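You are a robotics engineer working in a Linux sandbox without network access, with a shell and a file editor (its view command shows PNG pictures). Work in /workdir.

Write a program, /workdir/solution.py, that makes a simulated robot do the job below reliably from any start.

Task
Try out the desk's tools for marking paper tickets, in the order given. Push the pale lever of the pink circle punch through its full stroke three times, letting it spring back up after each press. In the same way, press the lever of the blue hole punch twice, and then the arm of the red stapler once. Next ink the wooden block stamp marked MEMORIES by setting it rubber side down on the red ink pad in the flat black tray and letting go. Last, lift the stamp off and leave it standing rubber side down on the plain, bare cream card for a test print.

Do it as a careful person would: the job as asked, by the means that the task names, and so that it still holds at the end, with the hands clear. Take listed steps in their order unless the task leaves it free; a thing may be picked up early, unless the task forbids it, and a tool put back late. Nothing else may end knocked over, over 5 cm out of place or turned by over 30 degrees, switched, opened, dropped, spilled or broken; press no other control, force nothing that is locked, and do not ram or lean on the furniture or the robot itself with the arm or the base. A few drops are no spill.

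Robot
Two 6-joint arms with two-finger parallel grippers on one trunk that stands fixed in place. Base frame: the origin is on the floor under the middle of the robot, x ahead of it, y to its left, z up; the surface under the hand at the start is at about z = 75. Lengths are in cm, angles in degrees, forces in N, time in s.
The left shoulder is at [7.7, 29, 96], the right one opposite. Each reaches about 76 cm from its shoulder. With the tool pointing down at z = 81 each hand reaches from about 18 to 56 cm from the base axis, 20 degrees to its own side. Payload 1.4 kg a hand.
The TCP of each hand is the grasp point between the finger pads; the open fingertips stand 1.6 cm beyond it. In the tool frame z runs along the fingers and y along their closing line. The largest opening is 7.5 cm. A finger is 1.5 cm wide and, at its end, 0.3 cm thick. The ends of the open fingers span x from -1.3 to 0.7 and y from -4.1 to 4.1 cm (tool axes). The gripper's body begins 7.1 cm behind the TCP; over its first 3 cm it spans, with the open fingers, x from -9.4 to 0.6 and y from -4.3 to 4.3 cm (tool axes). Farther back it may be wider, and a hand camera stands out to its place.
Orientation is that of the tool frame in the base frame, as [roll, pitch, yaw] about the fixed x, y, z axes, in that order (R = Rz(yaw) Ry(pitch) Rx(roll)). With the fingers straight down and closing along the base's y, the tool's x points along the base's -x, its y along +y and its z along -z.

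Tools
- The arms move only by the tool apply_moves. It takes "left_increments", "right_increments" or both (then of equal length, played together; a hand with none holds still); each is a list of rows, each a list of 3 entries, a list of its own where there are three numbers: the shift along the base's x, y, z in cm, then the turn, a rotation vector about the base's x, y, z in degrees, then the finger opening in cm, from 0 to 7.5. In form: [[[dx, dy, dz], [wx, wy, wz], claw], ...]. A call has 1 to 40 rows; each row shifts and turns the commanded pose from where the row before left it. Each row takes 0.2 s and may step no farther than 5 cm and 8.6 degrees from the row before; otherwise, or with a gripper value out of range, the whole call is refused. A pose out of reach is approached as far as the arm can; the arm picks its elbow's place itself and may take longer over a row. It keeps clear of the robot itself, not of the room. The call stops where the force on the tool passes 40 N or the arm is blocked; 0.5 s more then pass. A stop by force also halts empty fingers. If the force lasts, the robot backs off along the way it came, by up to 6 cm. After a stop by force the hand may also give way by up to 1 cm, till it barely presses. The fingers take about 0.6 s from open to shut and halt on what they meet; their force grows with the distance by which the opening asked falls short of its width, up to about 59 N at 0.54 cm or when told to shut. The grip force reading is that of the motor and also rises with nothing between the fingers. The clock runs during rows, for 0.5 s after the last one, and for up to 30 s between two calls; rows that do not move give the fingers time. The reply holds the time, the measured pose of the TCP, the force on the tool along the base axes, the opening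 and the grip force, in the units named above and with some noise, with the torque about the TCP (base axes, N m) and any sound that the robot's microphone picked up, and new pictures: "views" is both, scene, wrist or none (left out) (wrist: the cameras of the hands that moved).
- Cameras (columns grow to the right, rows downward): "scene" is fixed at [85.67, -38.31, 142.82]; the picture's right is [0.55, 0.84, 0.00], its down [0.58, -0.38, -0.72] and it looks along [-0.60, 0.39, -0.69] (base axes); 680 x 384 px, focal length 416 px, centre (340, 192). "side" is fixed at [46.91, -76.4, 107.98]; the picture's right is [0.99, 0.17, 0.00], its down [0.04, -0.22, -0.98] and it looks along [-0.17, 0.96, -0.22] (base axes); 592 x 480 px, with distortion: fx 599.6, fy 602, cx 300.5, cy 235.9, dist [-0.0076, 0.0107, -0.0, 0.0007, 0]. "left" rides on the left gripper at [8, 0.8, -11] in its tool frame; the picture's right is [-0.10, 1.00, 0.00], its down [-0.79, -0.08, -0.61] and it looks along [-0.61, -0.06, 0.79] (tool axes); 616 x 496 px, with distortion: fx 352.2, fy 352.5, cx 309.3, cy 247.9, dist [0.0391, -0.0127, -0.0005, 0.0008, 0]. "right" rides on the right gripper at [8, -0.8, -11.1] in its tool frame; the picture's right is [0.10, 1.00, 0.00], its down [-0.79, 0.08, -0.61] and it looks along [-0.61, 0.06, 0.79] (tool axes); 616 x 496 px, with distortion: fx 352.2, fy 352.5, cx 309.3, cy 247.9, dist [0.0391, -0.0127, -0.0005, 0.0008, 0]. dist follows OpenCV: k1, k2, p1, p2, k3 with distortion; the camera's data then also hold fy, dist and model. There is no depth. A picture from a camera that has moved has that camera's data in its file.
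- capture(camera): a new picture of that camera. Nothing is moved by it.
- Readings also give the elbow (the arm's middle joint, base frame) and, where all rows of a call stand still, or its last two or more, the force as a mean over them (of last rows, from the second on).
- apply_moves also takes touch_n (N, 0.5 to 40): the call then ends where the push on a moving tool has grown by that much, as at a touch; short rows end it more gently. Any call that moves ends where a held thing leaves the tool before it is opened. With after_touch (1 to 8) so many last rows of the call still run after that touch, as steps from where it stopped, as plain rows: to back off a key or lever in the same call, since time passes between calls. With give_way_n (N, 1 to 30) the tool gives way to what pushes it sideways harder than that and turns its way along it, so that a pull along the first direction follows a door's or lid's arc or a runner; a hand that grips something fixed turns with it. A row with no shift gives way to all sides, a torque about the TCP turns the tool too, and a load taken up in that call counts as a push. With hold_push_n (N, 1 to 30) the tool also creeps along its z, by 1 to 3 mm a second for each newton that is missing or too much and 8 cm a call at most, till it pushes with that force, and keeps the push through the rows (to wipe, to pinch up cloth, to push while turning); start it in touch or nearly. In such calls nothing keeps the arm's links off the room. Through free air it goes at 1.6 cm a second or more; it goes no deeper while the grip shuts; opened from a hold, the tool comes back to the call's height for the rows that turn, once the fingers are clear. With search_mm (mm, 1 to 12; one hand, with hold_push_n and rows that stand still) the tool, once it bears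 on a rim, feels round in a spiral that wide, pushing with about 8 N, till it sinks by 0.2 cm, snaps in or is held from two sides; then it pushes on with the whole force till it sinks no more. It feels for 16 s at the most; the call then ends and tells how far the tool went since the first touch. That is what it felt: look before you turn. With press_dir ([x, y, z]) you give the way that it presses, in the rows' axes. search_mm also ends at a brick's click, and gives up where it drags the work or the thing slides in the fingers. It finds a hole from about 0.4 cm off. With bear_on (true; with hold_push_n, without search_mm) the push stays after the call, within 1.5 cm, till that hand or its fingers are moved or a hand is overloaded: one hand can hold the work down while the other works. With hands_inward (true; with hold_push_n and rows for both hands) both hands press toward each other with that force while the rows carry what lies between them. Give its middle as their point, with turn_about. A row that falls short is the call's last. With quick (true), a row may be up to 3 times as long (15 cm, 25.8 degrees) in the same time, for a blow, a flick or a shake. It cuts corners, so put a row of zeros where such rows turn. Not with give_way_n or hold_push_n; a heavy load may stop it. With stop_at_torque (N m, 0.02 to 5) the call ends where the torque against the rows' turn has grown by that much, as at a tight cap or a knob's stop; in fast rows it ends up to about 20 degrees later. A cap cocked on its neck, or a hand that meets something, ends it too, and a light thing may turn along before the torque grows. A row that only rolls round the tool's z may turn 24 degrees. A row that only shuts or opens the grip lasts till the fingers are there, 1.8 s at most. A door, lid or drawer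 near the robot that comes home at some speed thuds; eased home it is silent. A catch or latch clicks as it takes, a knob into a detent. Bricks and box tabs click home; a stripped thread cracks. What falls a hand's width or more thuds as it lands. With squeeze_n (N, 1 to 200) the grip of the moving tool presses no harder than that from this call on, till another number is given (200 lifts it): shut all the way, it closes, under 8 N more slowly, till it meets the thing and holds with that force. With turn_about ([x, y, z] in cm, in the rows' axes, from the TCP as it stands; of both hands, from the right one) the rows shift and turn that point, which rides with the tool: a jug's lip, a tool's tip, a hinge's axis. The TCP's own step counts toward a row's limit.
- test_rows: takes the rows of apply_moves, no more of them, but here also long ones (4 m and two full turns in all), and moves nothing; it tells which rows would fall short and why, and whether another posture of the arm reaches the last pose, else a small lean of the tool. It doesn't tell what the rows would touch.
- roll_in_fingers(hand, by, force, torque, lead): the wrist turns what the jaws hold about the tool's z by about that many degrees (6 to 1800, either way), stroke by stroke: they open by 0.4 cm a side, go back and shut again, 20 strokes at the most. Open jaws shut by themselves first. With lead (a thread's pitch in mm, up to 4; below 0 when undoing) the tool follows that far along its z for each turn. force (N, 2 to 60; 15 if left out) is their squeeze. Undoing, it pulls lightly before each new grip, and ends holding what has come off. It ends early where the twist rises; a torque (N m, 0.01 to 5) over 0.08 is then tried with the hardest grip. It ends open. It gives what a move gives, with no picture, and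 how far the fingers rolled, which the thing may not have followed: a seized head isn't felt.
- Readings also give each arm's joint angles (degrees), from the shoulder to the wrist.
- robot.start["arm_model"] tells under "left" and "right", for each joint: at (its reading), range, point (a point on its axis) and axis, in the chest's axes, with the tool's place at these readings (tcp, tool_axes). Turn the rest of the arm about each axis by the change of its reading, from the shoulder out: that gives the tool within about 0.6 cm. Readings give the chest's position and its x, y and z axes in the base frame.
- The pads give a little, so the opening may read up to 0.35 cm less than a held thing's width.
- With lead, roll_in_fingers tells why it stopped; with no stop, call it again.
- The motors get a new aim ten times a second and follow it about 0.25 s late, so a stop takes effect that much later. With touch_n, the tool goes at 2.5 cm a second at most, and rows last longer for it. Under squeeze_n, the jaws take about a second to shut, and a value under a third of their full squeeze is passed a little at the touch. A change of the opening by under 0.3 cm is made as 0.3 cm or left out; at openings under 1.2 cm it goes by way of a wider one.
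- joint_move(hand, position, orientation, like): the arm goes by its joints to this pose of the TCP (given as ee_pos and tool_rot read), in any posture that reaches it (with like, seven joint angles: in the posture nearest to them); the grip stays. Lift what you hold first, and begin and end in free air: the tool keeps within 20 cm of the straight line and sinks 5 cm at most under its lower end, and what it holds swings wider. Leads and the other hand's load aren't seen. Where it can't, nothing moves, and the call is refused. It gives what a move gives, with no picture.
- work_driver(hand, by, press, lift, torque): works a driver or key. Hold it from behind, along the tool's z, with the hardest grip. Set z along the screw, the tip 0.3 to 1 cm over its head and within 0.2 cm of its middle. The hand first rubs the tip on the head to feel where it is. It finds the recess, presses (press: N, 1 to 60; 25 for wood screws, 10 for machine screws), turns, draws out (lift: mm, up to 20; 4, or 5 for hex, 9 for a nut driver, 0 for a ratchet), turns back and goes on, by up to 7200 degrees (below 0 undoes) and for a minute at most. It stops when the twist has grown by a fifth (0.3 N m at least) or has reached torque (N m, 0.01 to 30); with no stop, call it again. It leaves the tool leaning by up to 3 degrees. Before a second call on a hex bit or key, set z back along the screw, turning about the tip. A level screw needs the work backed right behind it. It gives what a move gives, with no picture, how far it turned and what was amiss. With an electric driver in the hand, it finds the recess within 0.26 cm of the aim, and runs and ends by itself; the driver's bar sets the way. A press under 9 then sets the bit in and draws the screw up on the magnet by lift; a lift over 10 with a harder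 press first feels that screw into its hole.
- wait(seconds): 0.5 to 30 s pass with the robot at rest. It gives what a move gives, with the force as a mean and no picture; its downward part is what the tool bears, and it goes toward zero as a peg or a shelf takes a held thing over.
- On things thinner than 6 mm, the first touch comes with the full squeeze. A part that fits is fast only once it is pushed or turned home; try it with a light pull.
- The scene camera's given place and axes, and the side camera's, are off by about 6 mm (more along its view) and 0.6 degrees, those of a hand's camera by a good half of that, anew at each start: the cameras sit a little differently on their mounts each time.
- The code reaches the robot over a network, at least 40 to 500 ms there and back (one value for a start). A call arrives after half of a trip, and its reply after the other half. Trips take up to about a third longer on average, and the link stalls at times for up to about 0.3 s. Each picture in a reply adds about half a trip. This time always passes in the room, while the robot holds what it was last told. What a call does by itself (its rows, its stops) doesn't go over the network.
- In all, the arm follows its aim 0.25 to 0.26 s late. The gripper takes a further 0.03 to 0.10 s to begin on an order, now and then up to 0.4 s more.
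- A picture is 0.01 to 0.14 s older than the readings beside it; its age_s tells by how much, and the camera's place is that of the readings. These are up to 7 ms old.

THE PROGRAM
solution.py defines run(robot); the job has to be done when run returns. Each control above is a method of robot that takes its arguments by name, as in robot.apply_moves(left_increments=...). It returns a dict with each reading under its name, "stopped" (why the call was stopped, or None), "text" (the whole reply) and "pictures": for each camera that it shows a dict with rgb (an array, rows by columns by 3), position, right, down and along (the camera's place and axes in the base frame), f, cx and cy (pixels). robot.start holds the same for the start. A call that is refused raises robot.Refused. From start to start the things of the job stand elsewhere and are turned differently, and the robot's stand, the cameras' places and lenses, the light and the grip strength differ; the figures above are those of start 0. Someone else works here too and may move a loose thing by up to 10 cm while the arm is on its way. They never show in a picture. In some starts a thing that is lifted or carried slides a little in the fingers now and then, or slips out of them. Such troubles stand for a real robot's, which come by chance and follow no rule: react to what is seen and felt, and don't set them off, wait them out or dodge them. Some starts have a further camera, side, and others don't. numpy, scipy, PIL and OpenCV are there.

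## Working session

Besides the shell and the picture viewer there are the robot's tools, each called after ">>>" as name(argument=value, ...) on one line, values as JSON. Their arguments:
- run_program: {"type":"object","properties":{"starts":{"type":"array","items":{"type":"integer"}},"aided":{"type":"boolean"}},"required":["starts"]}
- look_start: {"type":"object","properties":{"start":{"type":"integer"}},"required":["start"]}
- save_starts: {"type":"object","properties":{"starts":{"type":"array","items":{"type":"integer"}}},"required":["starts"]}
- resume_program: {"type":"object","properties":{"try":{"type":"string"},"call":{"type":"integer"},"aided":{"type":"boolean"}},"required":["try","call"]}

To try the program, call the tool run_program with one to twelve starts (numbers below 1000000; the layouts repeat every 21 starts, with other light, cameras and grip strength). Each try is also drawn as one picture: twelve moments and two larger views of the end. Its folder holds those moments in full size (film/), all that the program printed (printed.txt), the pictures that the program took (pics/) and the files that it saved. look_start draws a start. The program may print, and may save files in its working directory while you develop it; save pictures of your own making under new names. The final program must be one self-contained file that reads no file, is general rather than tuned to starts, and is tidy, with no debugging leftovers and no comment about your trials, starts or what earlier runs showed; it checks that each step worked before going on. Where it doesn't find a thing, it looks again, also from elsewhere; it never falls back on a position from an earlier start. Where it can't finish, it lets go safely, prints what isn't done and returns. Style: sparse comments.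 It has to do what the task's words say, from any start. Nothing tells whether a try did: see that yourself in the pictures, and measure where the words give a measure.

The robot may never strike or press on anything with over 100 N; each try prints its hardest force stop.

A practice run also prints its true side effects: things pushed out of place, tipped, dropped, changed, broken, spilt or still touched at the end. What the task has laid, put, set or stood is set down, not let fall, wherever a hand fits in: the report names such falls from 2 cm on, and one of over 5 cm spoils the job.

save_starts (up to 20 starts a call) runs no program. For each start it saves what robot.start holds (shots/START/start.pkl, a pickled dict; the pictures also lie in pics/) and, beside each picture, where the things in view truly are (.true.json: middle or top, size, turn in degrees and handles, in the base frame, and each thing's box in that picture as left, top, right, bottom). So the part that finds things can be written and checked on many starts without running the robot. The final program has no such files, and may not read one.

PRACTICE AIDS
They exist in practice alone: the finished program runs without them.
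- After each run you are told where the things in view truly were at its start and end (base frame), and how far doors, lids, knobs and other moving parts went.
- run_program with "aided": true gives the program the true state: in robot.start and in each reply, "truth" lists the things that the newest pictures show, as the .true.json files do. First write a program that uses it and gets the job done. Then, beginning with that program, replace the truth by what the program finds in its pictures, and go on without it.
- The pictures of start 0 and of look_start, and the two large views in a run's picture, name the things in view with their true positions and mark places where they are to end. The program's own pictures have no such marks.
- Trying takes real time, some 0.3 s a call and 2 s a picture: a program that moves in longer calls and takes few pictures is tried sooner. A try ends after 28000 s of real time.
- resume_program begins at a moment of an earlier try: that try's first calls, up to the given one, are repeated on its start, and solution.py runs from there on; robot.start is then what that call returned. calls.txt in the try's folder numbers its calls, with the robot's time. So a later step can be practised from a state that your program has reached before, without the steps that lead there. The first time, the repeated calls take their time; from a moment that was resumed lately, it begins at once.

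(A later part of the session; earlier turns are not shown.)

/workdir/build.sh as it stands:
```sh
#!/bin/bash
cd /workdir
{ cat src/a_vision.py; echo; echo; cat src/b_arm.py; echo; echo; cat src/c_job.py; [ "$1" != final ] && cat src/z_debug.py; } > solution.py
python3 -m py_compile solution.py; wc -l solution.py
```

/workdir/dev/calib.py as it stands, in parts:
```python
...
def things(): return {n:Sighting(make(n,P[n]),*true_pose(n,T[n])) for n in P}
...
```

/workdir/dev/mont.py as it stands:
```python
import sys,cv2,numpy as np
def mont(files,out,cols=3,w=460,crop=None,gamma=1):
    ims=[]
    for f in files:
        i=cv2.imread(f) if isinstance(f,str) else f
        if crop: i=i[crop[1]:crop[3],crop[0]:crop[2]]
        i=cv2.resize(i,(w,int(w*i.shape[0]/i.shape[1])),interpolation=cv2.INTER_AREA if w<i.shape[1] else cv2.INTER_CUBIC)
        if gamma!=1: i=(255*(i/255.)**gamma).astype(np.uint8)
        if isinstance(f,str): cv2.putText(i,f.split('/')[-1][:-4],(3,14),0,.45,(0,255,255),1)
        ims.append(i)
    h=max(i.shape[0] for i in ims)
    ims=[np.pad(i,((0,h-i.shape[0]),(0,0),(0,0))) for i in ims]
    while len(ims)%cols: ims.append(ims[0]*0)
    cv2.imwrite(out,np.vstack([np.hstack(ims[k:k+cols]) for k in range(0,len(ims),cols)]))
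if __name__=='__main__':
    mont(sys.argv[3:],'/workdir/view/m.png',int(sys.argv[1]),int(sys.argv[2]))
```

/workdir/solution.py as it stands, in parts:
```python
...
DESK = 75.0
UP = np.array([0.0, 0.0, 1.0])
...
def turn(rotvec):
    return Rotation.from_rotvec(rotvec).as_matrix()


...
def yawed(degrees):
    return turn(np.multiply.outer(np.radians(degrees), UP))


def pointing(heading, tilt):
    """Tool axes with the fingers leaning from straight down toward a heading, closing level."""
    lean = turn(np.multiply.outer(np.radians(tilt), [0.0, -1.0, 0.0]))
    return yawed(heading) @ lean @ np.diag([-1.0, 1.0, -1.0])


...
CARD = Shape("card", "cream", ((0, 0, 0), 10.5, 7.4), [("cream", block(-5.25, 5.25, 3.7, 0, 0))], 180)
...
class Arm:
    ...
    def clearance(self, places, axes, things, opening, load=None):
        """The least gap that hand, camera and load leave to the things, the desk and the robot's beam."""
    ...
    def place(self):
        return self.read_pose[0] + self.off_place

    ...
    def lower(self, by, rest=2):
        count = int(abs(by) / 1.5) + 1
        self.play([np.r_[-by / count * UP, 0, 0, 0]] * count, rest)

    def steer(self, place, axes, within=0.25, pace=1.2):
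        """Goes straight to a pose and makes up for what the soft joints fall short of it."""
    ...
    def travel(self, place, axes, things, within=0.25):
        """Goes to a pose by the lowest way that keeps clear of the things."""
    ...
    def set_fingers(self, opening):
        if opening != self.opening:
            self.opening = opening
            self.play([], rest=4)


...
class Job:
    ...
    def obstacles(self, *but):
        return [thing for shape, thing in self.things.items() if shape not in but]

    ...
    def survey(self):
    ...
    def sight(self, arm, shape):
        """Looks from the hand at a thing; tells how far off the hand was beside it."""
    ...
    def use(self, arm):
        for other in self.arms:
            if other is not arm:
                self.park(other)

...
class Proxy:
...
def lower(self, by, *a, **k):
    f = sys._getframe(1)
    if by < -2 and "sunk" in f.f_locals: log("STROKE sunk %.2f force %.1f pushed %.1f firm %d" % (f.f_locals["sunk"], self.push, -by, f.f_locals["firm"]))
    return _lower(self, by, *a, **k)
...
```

```bash
cd /workdir; grep -n "STROKE\|stopped" runs/008_start4/log.txt | cut -c1-150; n=$(grep -n "stopped" runs/008_start4/log.txt | head -1 | cut -d: -f1); sed -n $((n-9)),$((n+3))p runs/008_start4/log.txt | cut -c1-150; echo; n=$(grep -n "GRIP" runs/008_start0/log.txt | head -1 | cut -d: -f1); sed -n "$n,\$p" runs/008_start0/log.txt | cut -c1-150
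```

```text
28:  #24 t45 lower<lower<press r 3 [ 0.  0. -1.] p [40.49, -5.08, 82.24] F [2.6, 1.2, 3.4] w 0.03 stopped in row 2 (right hand): the force on the tool
61:STROKE sunk -0.32 force 26.4 pushed 9.4 firm 5
82:STROKE sunk -0.24 force 25.9 pushed 9.1 firm 6
102:STROKE sunk -0.21 force 26.6 pushed 9.4 firm 5
125:STROKE sunk -0.34 force 25.4 pushed 6.7 firm 2
145:STROKE sunk -0.29 force 26.5 pushed 7.4 firm 2
170:STROKE sunk 0.38 force 15.9 pushed 5.7 firm 2
  #15 t33 steer<press r 4 [ 0.15  0.04 -2.73] p [40.76, -5.03, 85.1] F [0.4, -0.1, 1.5] w 0.0  
  #16 t34 steer<press r 2 [-0.07 -0.17 -0.22] p [40.73, -5.13, 84.88] F [0.4, -0.1, 2.4] w 0.0  
  #17 t36 lower<lower<press r 3 [ 0.  0. -1.] p [40.72, -5.11, 83.9] F [0.63, 0.02, 2.46] w 0.0  
  #18 t37 lower<lower<press r 3 [ 0.  0. -1.] p [40.6, -5.14, 83.33] F [-0.73, -0.57, 4.03] w 0.0  
  #19 t38 lower<lower<press r 3 [ 0.  0. -1.] p [40.47, -5.15, 82.42] F [-0.78, -0.4, 4.77] w 0.0  
  #20 t40 lower<lower<press r 3 [ 0.  0. -1.] p [40.44, -5.15, 82.24] F [0.36, 0.03, 9.12] w 0.0  
  #21 t41 lower<lower<press r 3 [ 0.  0. -1.] p [40.47, -5.15, 82.07] F [-4.84, -3.46, 11.24] w 0.0  
  #22 t43 lower<lower<press r 3 [ 0.  0. -1.] p [40.44, -5.15, 81.92] F [-3.56, -2.39, 15.29] w 0.0  
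  #23 t44 lower<lower<press r 3 [ 0.  0. -1.] p [40.43, -5.14, 81.81] F [-3.19, -2.38, 18.77] w 0.0  
  #24 t45 lower<lower<press r 3 [ 0.  0. -1.] p [40.49, -5.08, 82.24] F [2.6, 1.2, 3.4] w 0.03 stopped in row 2 (right hand): the force on the tool pa
  #25 t47 lower<lower<press r 7 [0. 0. 7.] p [40.37, -5.38, 87.83] F [0.49, 0.12, -2.09] w 0.0  stops so far: 1, the hardest at 40 N
  #26 t53 travel<park r 25 [-10.95 -30.06  10.02] p [29.65, -34.95, 98.42] F [4.2, 1.1, 1.5] w 0.0  stops so far: 1, the hardest at 40 N
  #27 t0 fixed_views<survey scene   p None F None w None  

GRIP 0.6s left [ 0.  -0.   2.1] head -35 tilt 10 3.0
  #118 t199 set_fingers<pick<stand_stamp l 4 [0. 0. 0.] p [41.75, 14.23, 86.12] F [0.27, 0.16, -1.41] w 7.49  
  #119 t202 travel<close_in<pick l 7 [-10.16  -5.61   0.87] p [32.0, 8.46, 87.18] F [1.4, -0.8, 0.0] w 7.49  
  #121 t0 capture<view<sight left   p None F None w None  
FIT 10 sight stamp score 0.97 at [30.86  8.87 75.  ] yaw 144.4 err [-0.62 -0.49  0.  ] [-0.    0.    0.11] tries 1
   off [-2.1   0.06 -0.11] [-1.53 -2.95  0.03] change 0.6656433790262678
  #122 t205 travel<close_in<pick l 3 [0.4  0.69 0.  ] p [32.05, 9.09, 87.29] F [-5.8, 2.8, -0.9] w 7.49  
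  #123 t208 steer<travel<close_in l 7 [ 0.34  0.05 -6.58] p [32.69, 8.8, 81.24] F [0.0, -0.8, 1.5] w 7.49  
  #124 t209 steer<travel<close_in l 2 [-0.3   0.34 -0.53] p [32.37, 9.14, 80.57] F [0.3, -1.4, 1.1] w 7.49  
  #126 t0 capture<view<sight left   p None F None w None  
FIT 11 sight stamp score 0.98 at [30.12  9.55 75.  ] yaw 144.6 err [ 1.78  0.93 -0.  ] [ 0.   -0.    0.11] tries 1
   off [-1.93 -0.29  0.  ] [ 0.25 -2.01 -0.  ] change 0.40515377191384216
  #127 t212 steer<pick<stand_stamp l 3 [-0.15  0.34 -1.26] p [32.16, 9.75, 79.08] F [-1.5, -0.3, 1.4] w 7.49  
  #128 t214 steer<pick<stand_stamp l 2 [ 0.06 -0.26  0.22] p [32.16, 9.63, 79.01] F [1.7, -1.5, -0.9] w 7.49  
  #129 t215 steer<pick<stand_stamp l 2 [ 0.06 -0.14  0.29] p [32.08, 9.65, 79.03] F [-1.0, 0.7, -2.4] w 7.49  
  #130 t216 steer<pick<stand_stamp l 2 [ 0.14 -0.16  0.27] p [32.24, 9.47, 79.4] F [2.3, -1.0, -3.0] w 7.49  
  #131 t218 steer<pick<stand_stamp l 5 [-0.02  0.02 -2.3 ] p [32.61, 9.19, 77.94] F [-0.8, -0.2, 1.6] w 7.49  
  #132 t220 steer<pick<stand_stamp l 3 [-0.39  0.3  -0.84] p [32.14, 9.53, 77.02] F [-2.1, 0.5, 1.7] w 7.49  
  #133 t222 set_fingers<pick<stand_stamp l 4 [0. 0. 0.] p [32.13, 9.52, 77.0] F [-2.62, 1.87, 1.94] w 2.91  
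  #134 t224 steer<pick<stand_stamp l 4 [0. 0. 3.] p [31.75, 9.79, 79.12] F [0.5, -0.2, -1.9] w 2.91  
  #136 t0 capture<view<check_hold left   p None F None w None  
FIT 12 hold stamp score 0.98 at [30.02  9.39 76.44] yaw 144.7 err [-0.  0. -0.] [-0. -0.  0.] tries 1
    hand in stamp [ 0.09 -0.01  2.7 ] head 180 tilt 6
  #137 t232 travel<put<stand_stamp l 26 [16.1  16.69  7.36] p [48.1, 26.04, 87.23] F [-5.1, -0.5, -0.9] w 2.91  
  #139 t0 capture<view<sight left   p None F None w None  
FIT 13 sight ink pad score 0.94 at [43.96 26.48 75.  ] yaw 41.7 err [ 1.33 -0.81  0.  ] [ 0.   -0.    0.29] tries 1
   off [-1.32 -0.72  0.29] [ 1.59 -2.82 -0.02] change 0.786814574274938
  #140 t236 travel<put<stand_stamp l 4 [-2.28  0.67  0.  ] p [45.8, 26.84, 86.55] F [6.0, -0.7, -1.1] w 2.91  
  #141 t237 steer<travel<put l 2 [ 0.02 -0.12  0.68] p [45.85, 26.75, 87.1] F [4.4, -1.6, -1.1] w 2.91  
  #142 t239 steer<travel<put l 6 [-0.03 -0.03 -5.09] p [45.9, 26.8, 83.06] F [-1.2, -0.3, 0.2] w 2.91  
  #143 t241 steer<travel<put l 2 [-0.08 -0.08 -1.05] p [45.38, 26.78, 81.6] F [-4.7, 0.1, 0.9] w 2.91  
  #144 t242 steer<travel<put l 2 [ 0.44 -0.06  0.41] p [46.08, 26.69, 82.03] F [-0.4, 0.5, -0.3] w 2.91  
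  #146 t0 capture<view<check_hold left   p None F None w None  
FIT 14 hold stamp score 0.72 at [44.84 26.01 79.64] yaw -138.1 err [-0. -0. -0.] [-0.  0. -0.] tries 1
    hand in stamp [ 0.11 -0.05  2.67] head 180 tilt 7
  #147 t246 steer<put<stand_stamp l 3 [-0.31  0.04 -1.74] p [46.02, 26.68, 80.62] F [0.6, 0.5, 1.8] w 2.91  
  #148 t247 steer<put<stand_stamp l 2 [-0.25  0.05 -0.34] p [45.74, 26.7, 80.13] F [-1.3, 0.2, 0.6] w 2.91  
  #149 t248 lower<lower<set_down l 3 [ 0.   0.  -0.4] p [45.85, 26.7, 79.91] F [-0.48, 0.32, 1.63] w 2.91  
  #150 t250 lower<lower<set_down l 3 [ 0.   0.  -0.4] p [45.84, 26.66, 79.62] F [0.13, -0.31, 1.67] w 2.91  
  #151 t251 lower<lower<set_down l 3 [ 0.   0.  -0.4] p [45.9, 26.67, 79.2] F [0.32, 0.46, 1.65] w 2.91  
  #152 t253 lower<lower<set_down l 3 [ 0.   0.  -0.4] p [45.87, 26.69, 79.1] F [-0.34, 0.37, 3.25] w 2.91  
  #153 t254 lower<lower<set_down l 3 [ 0.   0.  -0.4] p [45.88, 26.68, 79.07] F [0.1, 0.36, 5.16] w 2.91  
  #154 t256 lower<lower<set_down l 3 [0.  0.  0.6] p [45.9, 26.69, 79.09] F [0.19, 0.29, 2.64] w 2.91  
DOWN miss 0.11 head 41 tilt 7 room [2.5] leeway 7.3
  #155 t258 set_fingers<put<stand_stamp l 4 [0. 0. 0.] p [45.72, 26.73, 78.75] F [-2.84, 0.26, 1.44] w 7.49  
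  #156 t260 steer<put<stand_stamp l 5 [0.  0.  4.5] p [45.32, 26.73, 82.26] F [0.0, 1.0, -2.1] w 7.49  
  #157 t261 steer<put<stand_stamp l 2 [0.4  0.   0.99] p [45.65, 26.71, 83.32] F [1.0, 0.7, -2.6] w 7.49  
GRIP 1.1s right [ 2.3 -0.   2.1] head 42 tilt 45 3.0
  #158 t268 travel<park<use l 21 [-16.34   8.5   14.39] p [29.87, 35.23, 98.19] F [3.7, -0.7, 1.3] w 7.49  
  #159 t270 set_fingers<pick<stand_stamp r 4 [0. 0. 0.] p [29.81, -33.2, 98.73] F [-0.25, 0.01, -0.75] w 6.18  
  #160 t278 travel<close_in<pick r 38 [ 8.59 54.53 -0.  ] p [38.22, 20.83, 99.03] F [-7.0, -13.2, -5.1] w 6.18  
  #161 t280 steer<travel<close_in r 2 [ 0.18  0.5  -0.3 ] p [38.52, 21.53, 98.66] F [-3.1, -7.1, -1.6] w 6.18  
  #162 t283 steer<travel<close_in r 11 [  0.55   0.86 -11.79] p [39.01, 22.8, 87.62] F [0.2, -0.7, 1.4] w 6.18  
  #164 t0 capture<view<sight right   p None F None w None  
FIT 15 sight stamp score 0.56 at [46.15 27.89 76.6 ] yaw 42.5 err [-1.15  1.45  0.03] [ 0.    0.01 -0.62] tries 4
   off [-1.45 -1.88 -0.62] [-1.15  1.45  0.03] change 15.291941217738149
  #165 t288 travel<close_in<pick r 8 [ 4.04  1.46 -0.  ] p [42.74, 24.28, 87.34] F [-4.8, -6.7, -1.2] w 6.18  
  #166 t290 steer<travel<close_in r 5 [ 0.73  0.61 -4.52] p [43.46, 24.87, 82.75] F [-3.2, -2.9, 0.5] w 6.18  
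  #168 t0 capture<view<sight right   p None F None w None  
FIT 16 sight stamp score 0.81 at [44.87 25.74 76.6 ] yaw 42.2 err [ 0.23 -0.38  0.  ] [-0.   0.  -0.2] tries 1
   off [-1.63 -1.62 -0.81] [-0.92  1.07  0.03] change 0.35679661735364854
  #169 t293 steer<pick<stand_stamp r 2 [ 0.31 -0.02 -1.03] p [43.87, 24.84, 81.55] F [-3.8, -5.9, -0.7] w 6.18  
  #170 t295 steer<pick<stand_stamp r 5 [ 0.75  1.24 -2.04] p [44.49, 25.7, 80.35] F [0.4, -0.1, 1.2] w 6.18  
  #171 t296 steer<pick<stand_stamp r 3 [ 0.13  0.38 -0.84] p [44.45, 25.66, 79.79] F [-0.1, 0.5, 1.9] w 6.18  
  #172 t297 steer<pick<stand_stamp r 2 [ 0.17  0.42 -0.28] p [44.4, 25.64, 79.66] F [-1.5, -1.6, 3.4] w 6.18  
  #173 t298 steer<pick<stand_stamp r 2 [ 0.22  0.44 -0.15] p [44.42, 25.64, 79.68] F [0.3, 0.2, 1.2] w 6.18  
  #174 t301 set_fingers<pick<stand_stamp r 4 [0. 0. 0.] p [44.42, 25.65, 79.66] F [-0.39, -0.28, 1.54] w 2.91  
  #175 t302 steer<pick<stand_stamp r 4 [-0.56 -0.83  3.  ] p [43.62, 24.29, 80.49] F [4.3, 7.6, -1.8] w 2.91  
  #176 t304 steer<pick<stand_stamp r 3 [0.24 0.53 2.17] p [43.83, 24.73, 82.58] F [1.8, 1.9, -2.6] w 2.91  
  #178 t0 capture<view<check_hold right   p None F None w None  
FIT 17 hold stamp score 0.87 at [44.29 25.09 79.35] yaw 42.2 err [-0. -0. -0.] [ 0. -0.  0.] tries 1
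    hand in stamp [-3.03 -0.04  2.22] head 0 tilt 49
  #179 t314 travel<put<stand_stamp r 36 [  1.4  -44.41  21.35] p [45.87, -18.12, 104.43] F [2.8, -0.4, 0.3] w 2.91  
  #180 t316 steer<travel<put r 3 [-0.63 -1.56 -0.49] p [45.16, -19.69, 103.85] F [5.1, -0.8, 2.3] w 2.91  
  #181 t321 steer<travel<put r 21 [ 11.77   2.72 -19.41] p [56.56, -16.97, 85.34] F [-12.2, -0.1, -0.9] w 2.91  
  #183 t0 capture<view<sight right   p None F None w None  
FIT 18 sight card score 0.98 at [ 55.84 -11.91  75.  ] yaw 89.9 err [ 0.99  1.33 -0.01] [0.   0.   0.61] tries 1
   off [-1.03 -1.   -0.2 ] [0.07 2.4  0.04] change 1.0086352722920742
  #184 t325 travel<put<stand_stamp r 4 [0.94 3.65 0.  ] p [57.68, -13.14, 85.39] F [-6.4, -0.9, -0.8] w 2.91  
  #185 t327 steer<travel<put r 6 [-0.19 -0.18 -4.97] p [57.58, -13.38, 80.82] F [-2.8, -1.0, 0.9] w 2.91  
  #186 t328 steer<travel<put r 2 [-0.09  0.06 -0.4 ] p [57.3, -13.41, 79.96] F [-6.3, -0.3, 0.8] w 2.91  
  #187 t329 steer<travel<put r 2 [0.19 0.09 0.46] p [57.67, -13.3, 80.42] F [4.9, -0.1, 0.3] w 2.91  
  #189 t0 capture<view<check_hold right   p None F None w None  
FIT 19 hold stamp score 0.88 at [ 56.61 -11.51  77.88] yaw 90.0 err [ 0.  0. -0.] [-0.  0.  0.] tries 1
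    hand in stamp [-2.9  -0.03  2.17] head 0 tilt 52
  #190 t333 steer<put<stand_stamp r 3 [-0.16  0.11 -1.71] p [57.58, -13.1, 78.92] F [0.9, 0.3, -0.2] w 2.91  
  #191 t334 steer<put<stand_stamp r 2 [-0.09 -0.09 -0.24] p [57.46, -13.29, 78.59] F [-1.8, 0.4, 1.2] w 2.91  
  #192 t336 lower<lower<set_down r 3 [ 0.   0.  -0.4] p [57.56, -13.26, 78.33] F [-0.21, 0.28, 1.56] w 2.91  
  #193 t337 lower<lower<set_down r 3 [ 0.   0.  -0.4] p [57.43, -13.3, 77.76] F [-2.73, -0.17, 1.15] w 2.91  
  #194 t339 lower<lower<set_down r 3 [ 0.   0.  -0.4] p [57.49, -13.29, 77.47] F [-2.76, 0.04, 1.83] w 2.91  
  #195 t340 lower<lower<set_down r 3 [ 0.   0.  -0.4] p [57.58, -13.23, 77.46] F [-2.47, -0.07, 2.84] w 2.91  
  #196 t342 lower<lower<set_down r 3 [ 0.   0.  -0.4] p [57.58, -13.22, 77.44] F [-4.57, -0.15, 3.78] w 2.91  
  #197 t343 lower<lower<set_down r 3 [ 0.   0.  -0.4] p [57.65, -13.13, 77.41] F [-6.65, -0.4, 5.25] w 2.91  
  #198 t345 lower<lower<set_down r 3 [0.  0.  0.6] p [57.64, -13.08, 77.44] F [1.16, -0.43, 2.49] w 2.91  
DOWN miss 0.06 head 90 tilt 53 room [0.49] leeway 3.7
  #199 t348 set_fingers<put<stand_stamp r 4 [0. 0. 0.] p [57.66, -13.08, 77.5] F [-0.48, 0.01, 0.44] w 7.49  
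  #200 t349 steer<put<stand_stamp r 5 [0.  0.  4.5] p [56.86, -13.27, 79.73] F [-0.7, -0.5, -2.1] w 7.49  
  #201 t351 steer<put<stand_stamp r 4 [0.8  0.19 2.27] p [57.7, -13.14, 82.01] F [0.2, 0.0, -2.8] w 7.49  
  #202 t357 travel<park r 26 [-28.68 -20.37  16.19] p [29.44, -33.4, 99.24] F [2.9, 0.4, 2.3] w 7.49  
```

```bash
cd /workdir; sed -n 28p runs/008_start4/log.txt | cut -c100-500; grep "hand in\|DOWN\|GRIP\|FIT 1[0-9]\|FIT 2" runs/008_start4/log.txt | cut -c1-140; cd dev; python3 mont.py 3 440 ../runs/008_start0/fit1[125789].jpg
```

```text
ped in row 2 (right hand): the force on the tool passed its limit at 40 N (the readings are from after the stop); the commanded pose is now the measured one heard: thud stops so far: 1, the hardest at 40 N stopped in row 2 (right hand): the force on the tool passed its limit at 40 N (the readings are from after the stop); the commanded pose is now the mea
FIT 2 sight circle punch score 0.95 at [41.97 -4.09 75.  ] yaw 179.1 err [0.5  0.18 0.  ] [-0.   -0.    0.16] tries 2
FIT 10 sight stapler score 0.94 at [41.87  9.78 75.  ] yaw 93.5 err [ 1.81 -0.11 -0.01] [-0.01  0.   -0.32] tries 2
FIT 11 sight stapler score 0.93 at [41.   10.72 75.  ] yaw 93.9 err [-0.44  0.01 -0.  ] [-0.    0.   -0.03] tries 2
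GRIP 0.4s left [-0.   0.   2.1] head -59 tilt -0 3.0
FIT 12 sight stamp score 0.97 at [26.41 11.63 75.  ] yaw 122.3 err [ 1.96 -1.18 -0.01] [ 0.   -0.    0.15] tries 1
FIT 13 sight stamp score 0.98 at [26.85 11.31 75.  ] yaw 122.6 err [-2.02 -0.74 -0.  ] [-0.    0.    0.04] tries 1
FIT 14 hold stamp score 0.88 at [26.36 11.85 77.15] yaw 122.0 err [ 0. -0.  0.] [ 0.  0. -0.] tries 1
    hand in stamp [ 0.16 -0.01  2.04] head -179 tilt -1
FIT 15 sight ink pad score 0.95 at [41.79 24.06 75.  ] yaw 16.9 err [ 0.18 -0.41 -0.  ] [-0.   -0.    0.07] tries 1
FIT 16 hold stamp score 0.89 at [41.2  23.53 79.46] yaw -162.5 err [-0. -0. -0.] [-0.  0.  0.] tries 1
    hand in stamp [ 0.19 -0.06  2.1 ] head -180 tilt -1
DOWN miss -0.10 head 17 tilt -1 room [2.5] leeway 6.3
GRIP 1.3s left [0.  0.  2.1] head 17 tilt 40 3.0
FIT 17 sight stamp score 0.97 at [41.59 23.31 76.6 ] yaw -164.5 err [1.05 3.77 0.01] [-0.    0.    0.16] tries 1
FIT 18 hold stamp score 0.78 at [41.14 23.45 79.72] yaw -164.5 err [0. 0. 0.] [-0.  0. -0.] tries 1
    hand in stamp [-0.07 -0.01  1.88] head -180 tilt 40
FIT 19 sight card score 0.98 at [57.8 -0.  75. ] yaw 157.5 err [ 0.44 -2.12  0.  ] [ 0.01 -0.   -0.52] tries 1
FIT 20 hold stamp score 0.85 at [59.05  0.03 78.13] yaw 142.8 err [-0.  0.  0.] [-0. -0.  0.] tries 1
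    hand in stamp [-0.14 -0.    1.88] head -180 tilt 41
DOWN miss 0.09 head -37 tilt 43 room [2.5] leeway 4.0
```

View /workdir/view/m.png

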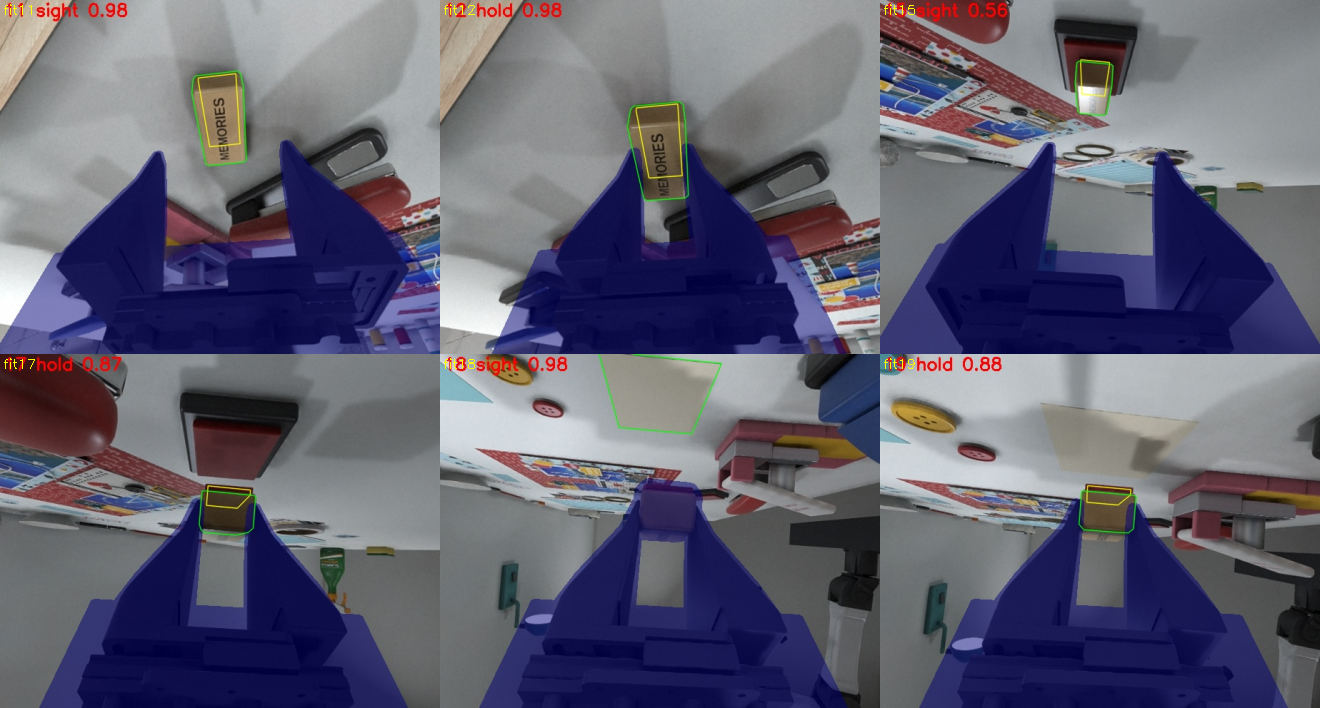

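```bash
cd /workdir; cat > dev/x_cam.py <<'EOF'

def run(robot):
    j = Job(Proxy(robot)); j.survey(); arm = j.arms[1]; j.use(arm); arm.set_fingers(3.0)
    card = j.things[CARD]
    for tilt, roll in ((58, 0), (68, 0), (62, 25), (62, -25)):
        axes = pointing(85, tilt); axes = turn(np.radians(roll) * yawed(85)[:, 0]) @ axes
        lens = np.r_[card.place[:2] + [1, -18], DESK + 6]
        arm.travel(lens - axes @ arm.mount[0], axes, j.obstacles(), 0.4)
        try: j.sight(arm, CARD)
        except Mishap as e: print(e)
        lens[2] = DESK + 3.2
        arm.steer(lens - axes @ arm.mount[0], axes)
        for k in range(20):
            arm.lower(0.35)
            if arm.push > 4.5: break
        print(tilt, roll, 'before look: lens', arm.place + arm.axes @ arm.mount[0], 'tcp', arm.place, arm.push)
        try: j.sight(arm, CARD)
        except Mishap as e: print(e)
        down = -UP @ arm.axes
        print('   lens', arm.place + arm.axes @ arm.mount[0], 'tcp', arm.place, 'down in tool', down, 'support', arm.place[2] - DESK, 'mount', arm.mount[0], 'ball gap', arm.clearance(arm.place[None], arm.axes[None], [], 3) + 0.3)
        arm.lower(-6)
EOF
./build.sh; cat dev/x_cam.py >> solution.py
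```

```text
1014 solution.py
```

>>> run_program(starts=[0], aided=true)

```text
start 0: the program crashed; ended at 96 s after 57 calls; force stops 0; side effects: none; picture: runs/009_start0/film.png
truly, at the start (base frame, cm): punch lever middle [44.5, -5.0, 80.8], turned to -14.0 degrees (shut -14.0, open 0.0); hole punch lever middle [43.0, -22.0, 80.8], turned to -0.0 degrees (shut 0.0, open 16.0); stapler arm middle [42.0, 9.9, 79.1], turned to -0.0 degrees (shut 0.0, open 9.0); rubber stamp middle [32.0, 9.4, 76.2], turned 145.0 degrees; red ink pad middle [45.7, 26.4, 75.8], turned -137.0 degrees; card middle [57.5, -10.5, 75.0], turned 89.0 degrees; punch ram middle [44.0, -5.0, 78.8], slid to 1.22 (shut -0.1, open 1.4); card strip middle [41.2, -7.0, 76.2], turned -90.0 degrees; stapler middle [42.0, 10.0, 76.6], turned -90.0 degrees; hole punch middle [44.0, -22.0, 76.9], turned -90.0 degrees; circle punch middle [42.8, -5.0, 77.5], turned -90.0 degrees; self-adhesive button middle [62.1, 27.5, 75.4], turned -70.0 degrees; card strip middle [58.0, -36.5, 75.0], turned -93.0 degrees; self-adhesive button middle [66.5, -18.5, 75.3], turned -40.0 degrees; self-adhesive button middle [67.0, -8.5, 75.3], turned -90.0 degrees; self-adhesive button middle [67.5, -13.5, 75.3], turned -65.0 degrees
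truly, at the end (base frame, cm): punch lever middle [44.5, -5.0, 80.8], turned to -14.0 degrees (shut -14.0, open 0.0); hole punch lever middle [43.0, -22.0, 80.8], turned to -0.0 degrees (shut 0.0, open 16.0); stapler arm middle [42.0, 9.9, 79.1], turned to -0.0 degrees (shut 0.0, open 9.0); rubber stamp middle [32.0, 9.4, 76.2], turned 145.0 degrees; red ink pad middle [45.7, 26.4, 75.8], turned -137.0 degrees; card middle [57.5, -10.5, 75.0], turned 89.0 degrees; self-adhesive button middle [66.5, -18.5, 75.3], turned -40.0 degrees; hole punch middle [44.0, -22.0, 76.9], turned -90.0 degrees; self-adhesive button middle [67.5, -13.5, 75.3], turned -65.0 degrees; self-adhesive button middle [67.5, -23.5, 75.3], turned -15.0 degrees; self-adhesive button middle [67.0, -8.5, 75.3], turned -90.0 degrees; punch ram middle [44.0, -5.0, 78.8], slid to 1.22 (shut -0.1, open 1.4); circle punch middle [42.8, -5.0, 77.5], turned -90.0 degrees; card strip middle [41.2, -7.0, 76.2], turned -90.0 degrees; card strip middle [58.0, -36.5, 75.0], turned -93.0 degrees; card middle [76.0, -13.0, 75.0], turned -86.0 degrees
truly, parts that move: punch lever turns from -14 (shut) to 0 (open) degrees: -14 at the start, -14 to -14 on the way, -14 at the end; hole punch lever turns from 0 (shut) to 16 (open) degrees: -0 at the start, -0 to -0 on the way, -0 at the end; stapler arm turns from 0 (shut) to 9 (open) degrees: -0 at the start, -0 to -0 on the way, -0 at the end; punch ram slides from -1 (shut) to 14 (open) mm: 12.2 at the start, 12.2 to 12.2 on the way, 12.2 at the end
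58 0 before look: lens [ 57.88 -29.25  76.01] tcp [ 58.1  -15.61  77.12] 5.75
   lens [ 57.98 -28.55  75.97] tcp [ 58.2  -14.91  77.12] down in tool [0.85 0.01 0.53] support 2.1225592335120638 mount [  8.15  -1.05 -10.95] ball gap [-0.87]
68 0 before look: lens [ 57.76 -29.28  76.28] tcp [ 57.88 -16.04  79.76] 4.69
   lens [ 57.92 -28.92  76.37] tcp [ 58.07 -15.67  79.83] down in tool [0.93 0.01 0.37] support 4.831136906655928 mount [  8.15  -1.05 -10.95] ball gap [-0.71]
Traceback (most recent call last):
  File "solution.py", line 1022, in run
    arm.travel(lens - axes @ arm.mount[0], axes, j.obstacles(), 0.4)
    ~~~~~~~~~~^^^^^^^^^^^^^^^^^^^^^^^^^^^^^^^^^^^^^^^^^^^^^^^^^^^^^^
  File "solution.py", line 643, in travel
    self.steer(place, axes, within)
    ~~~~~~~~~~^^^^^^^^^^^^^^^^^^^^^
  File "solution.py", line 627, in steer
    raise Mishap(f"the {self.side} hand did not get to where it was sent")
<run_path>.Mishap: the right hand did not get to where it was sent
```

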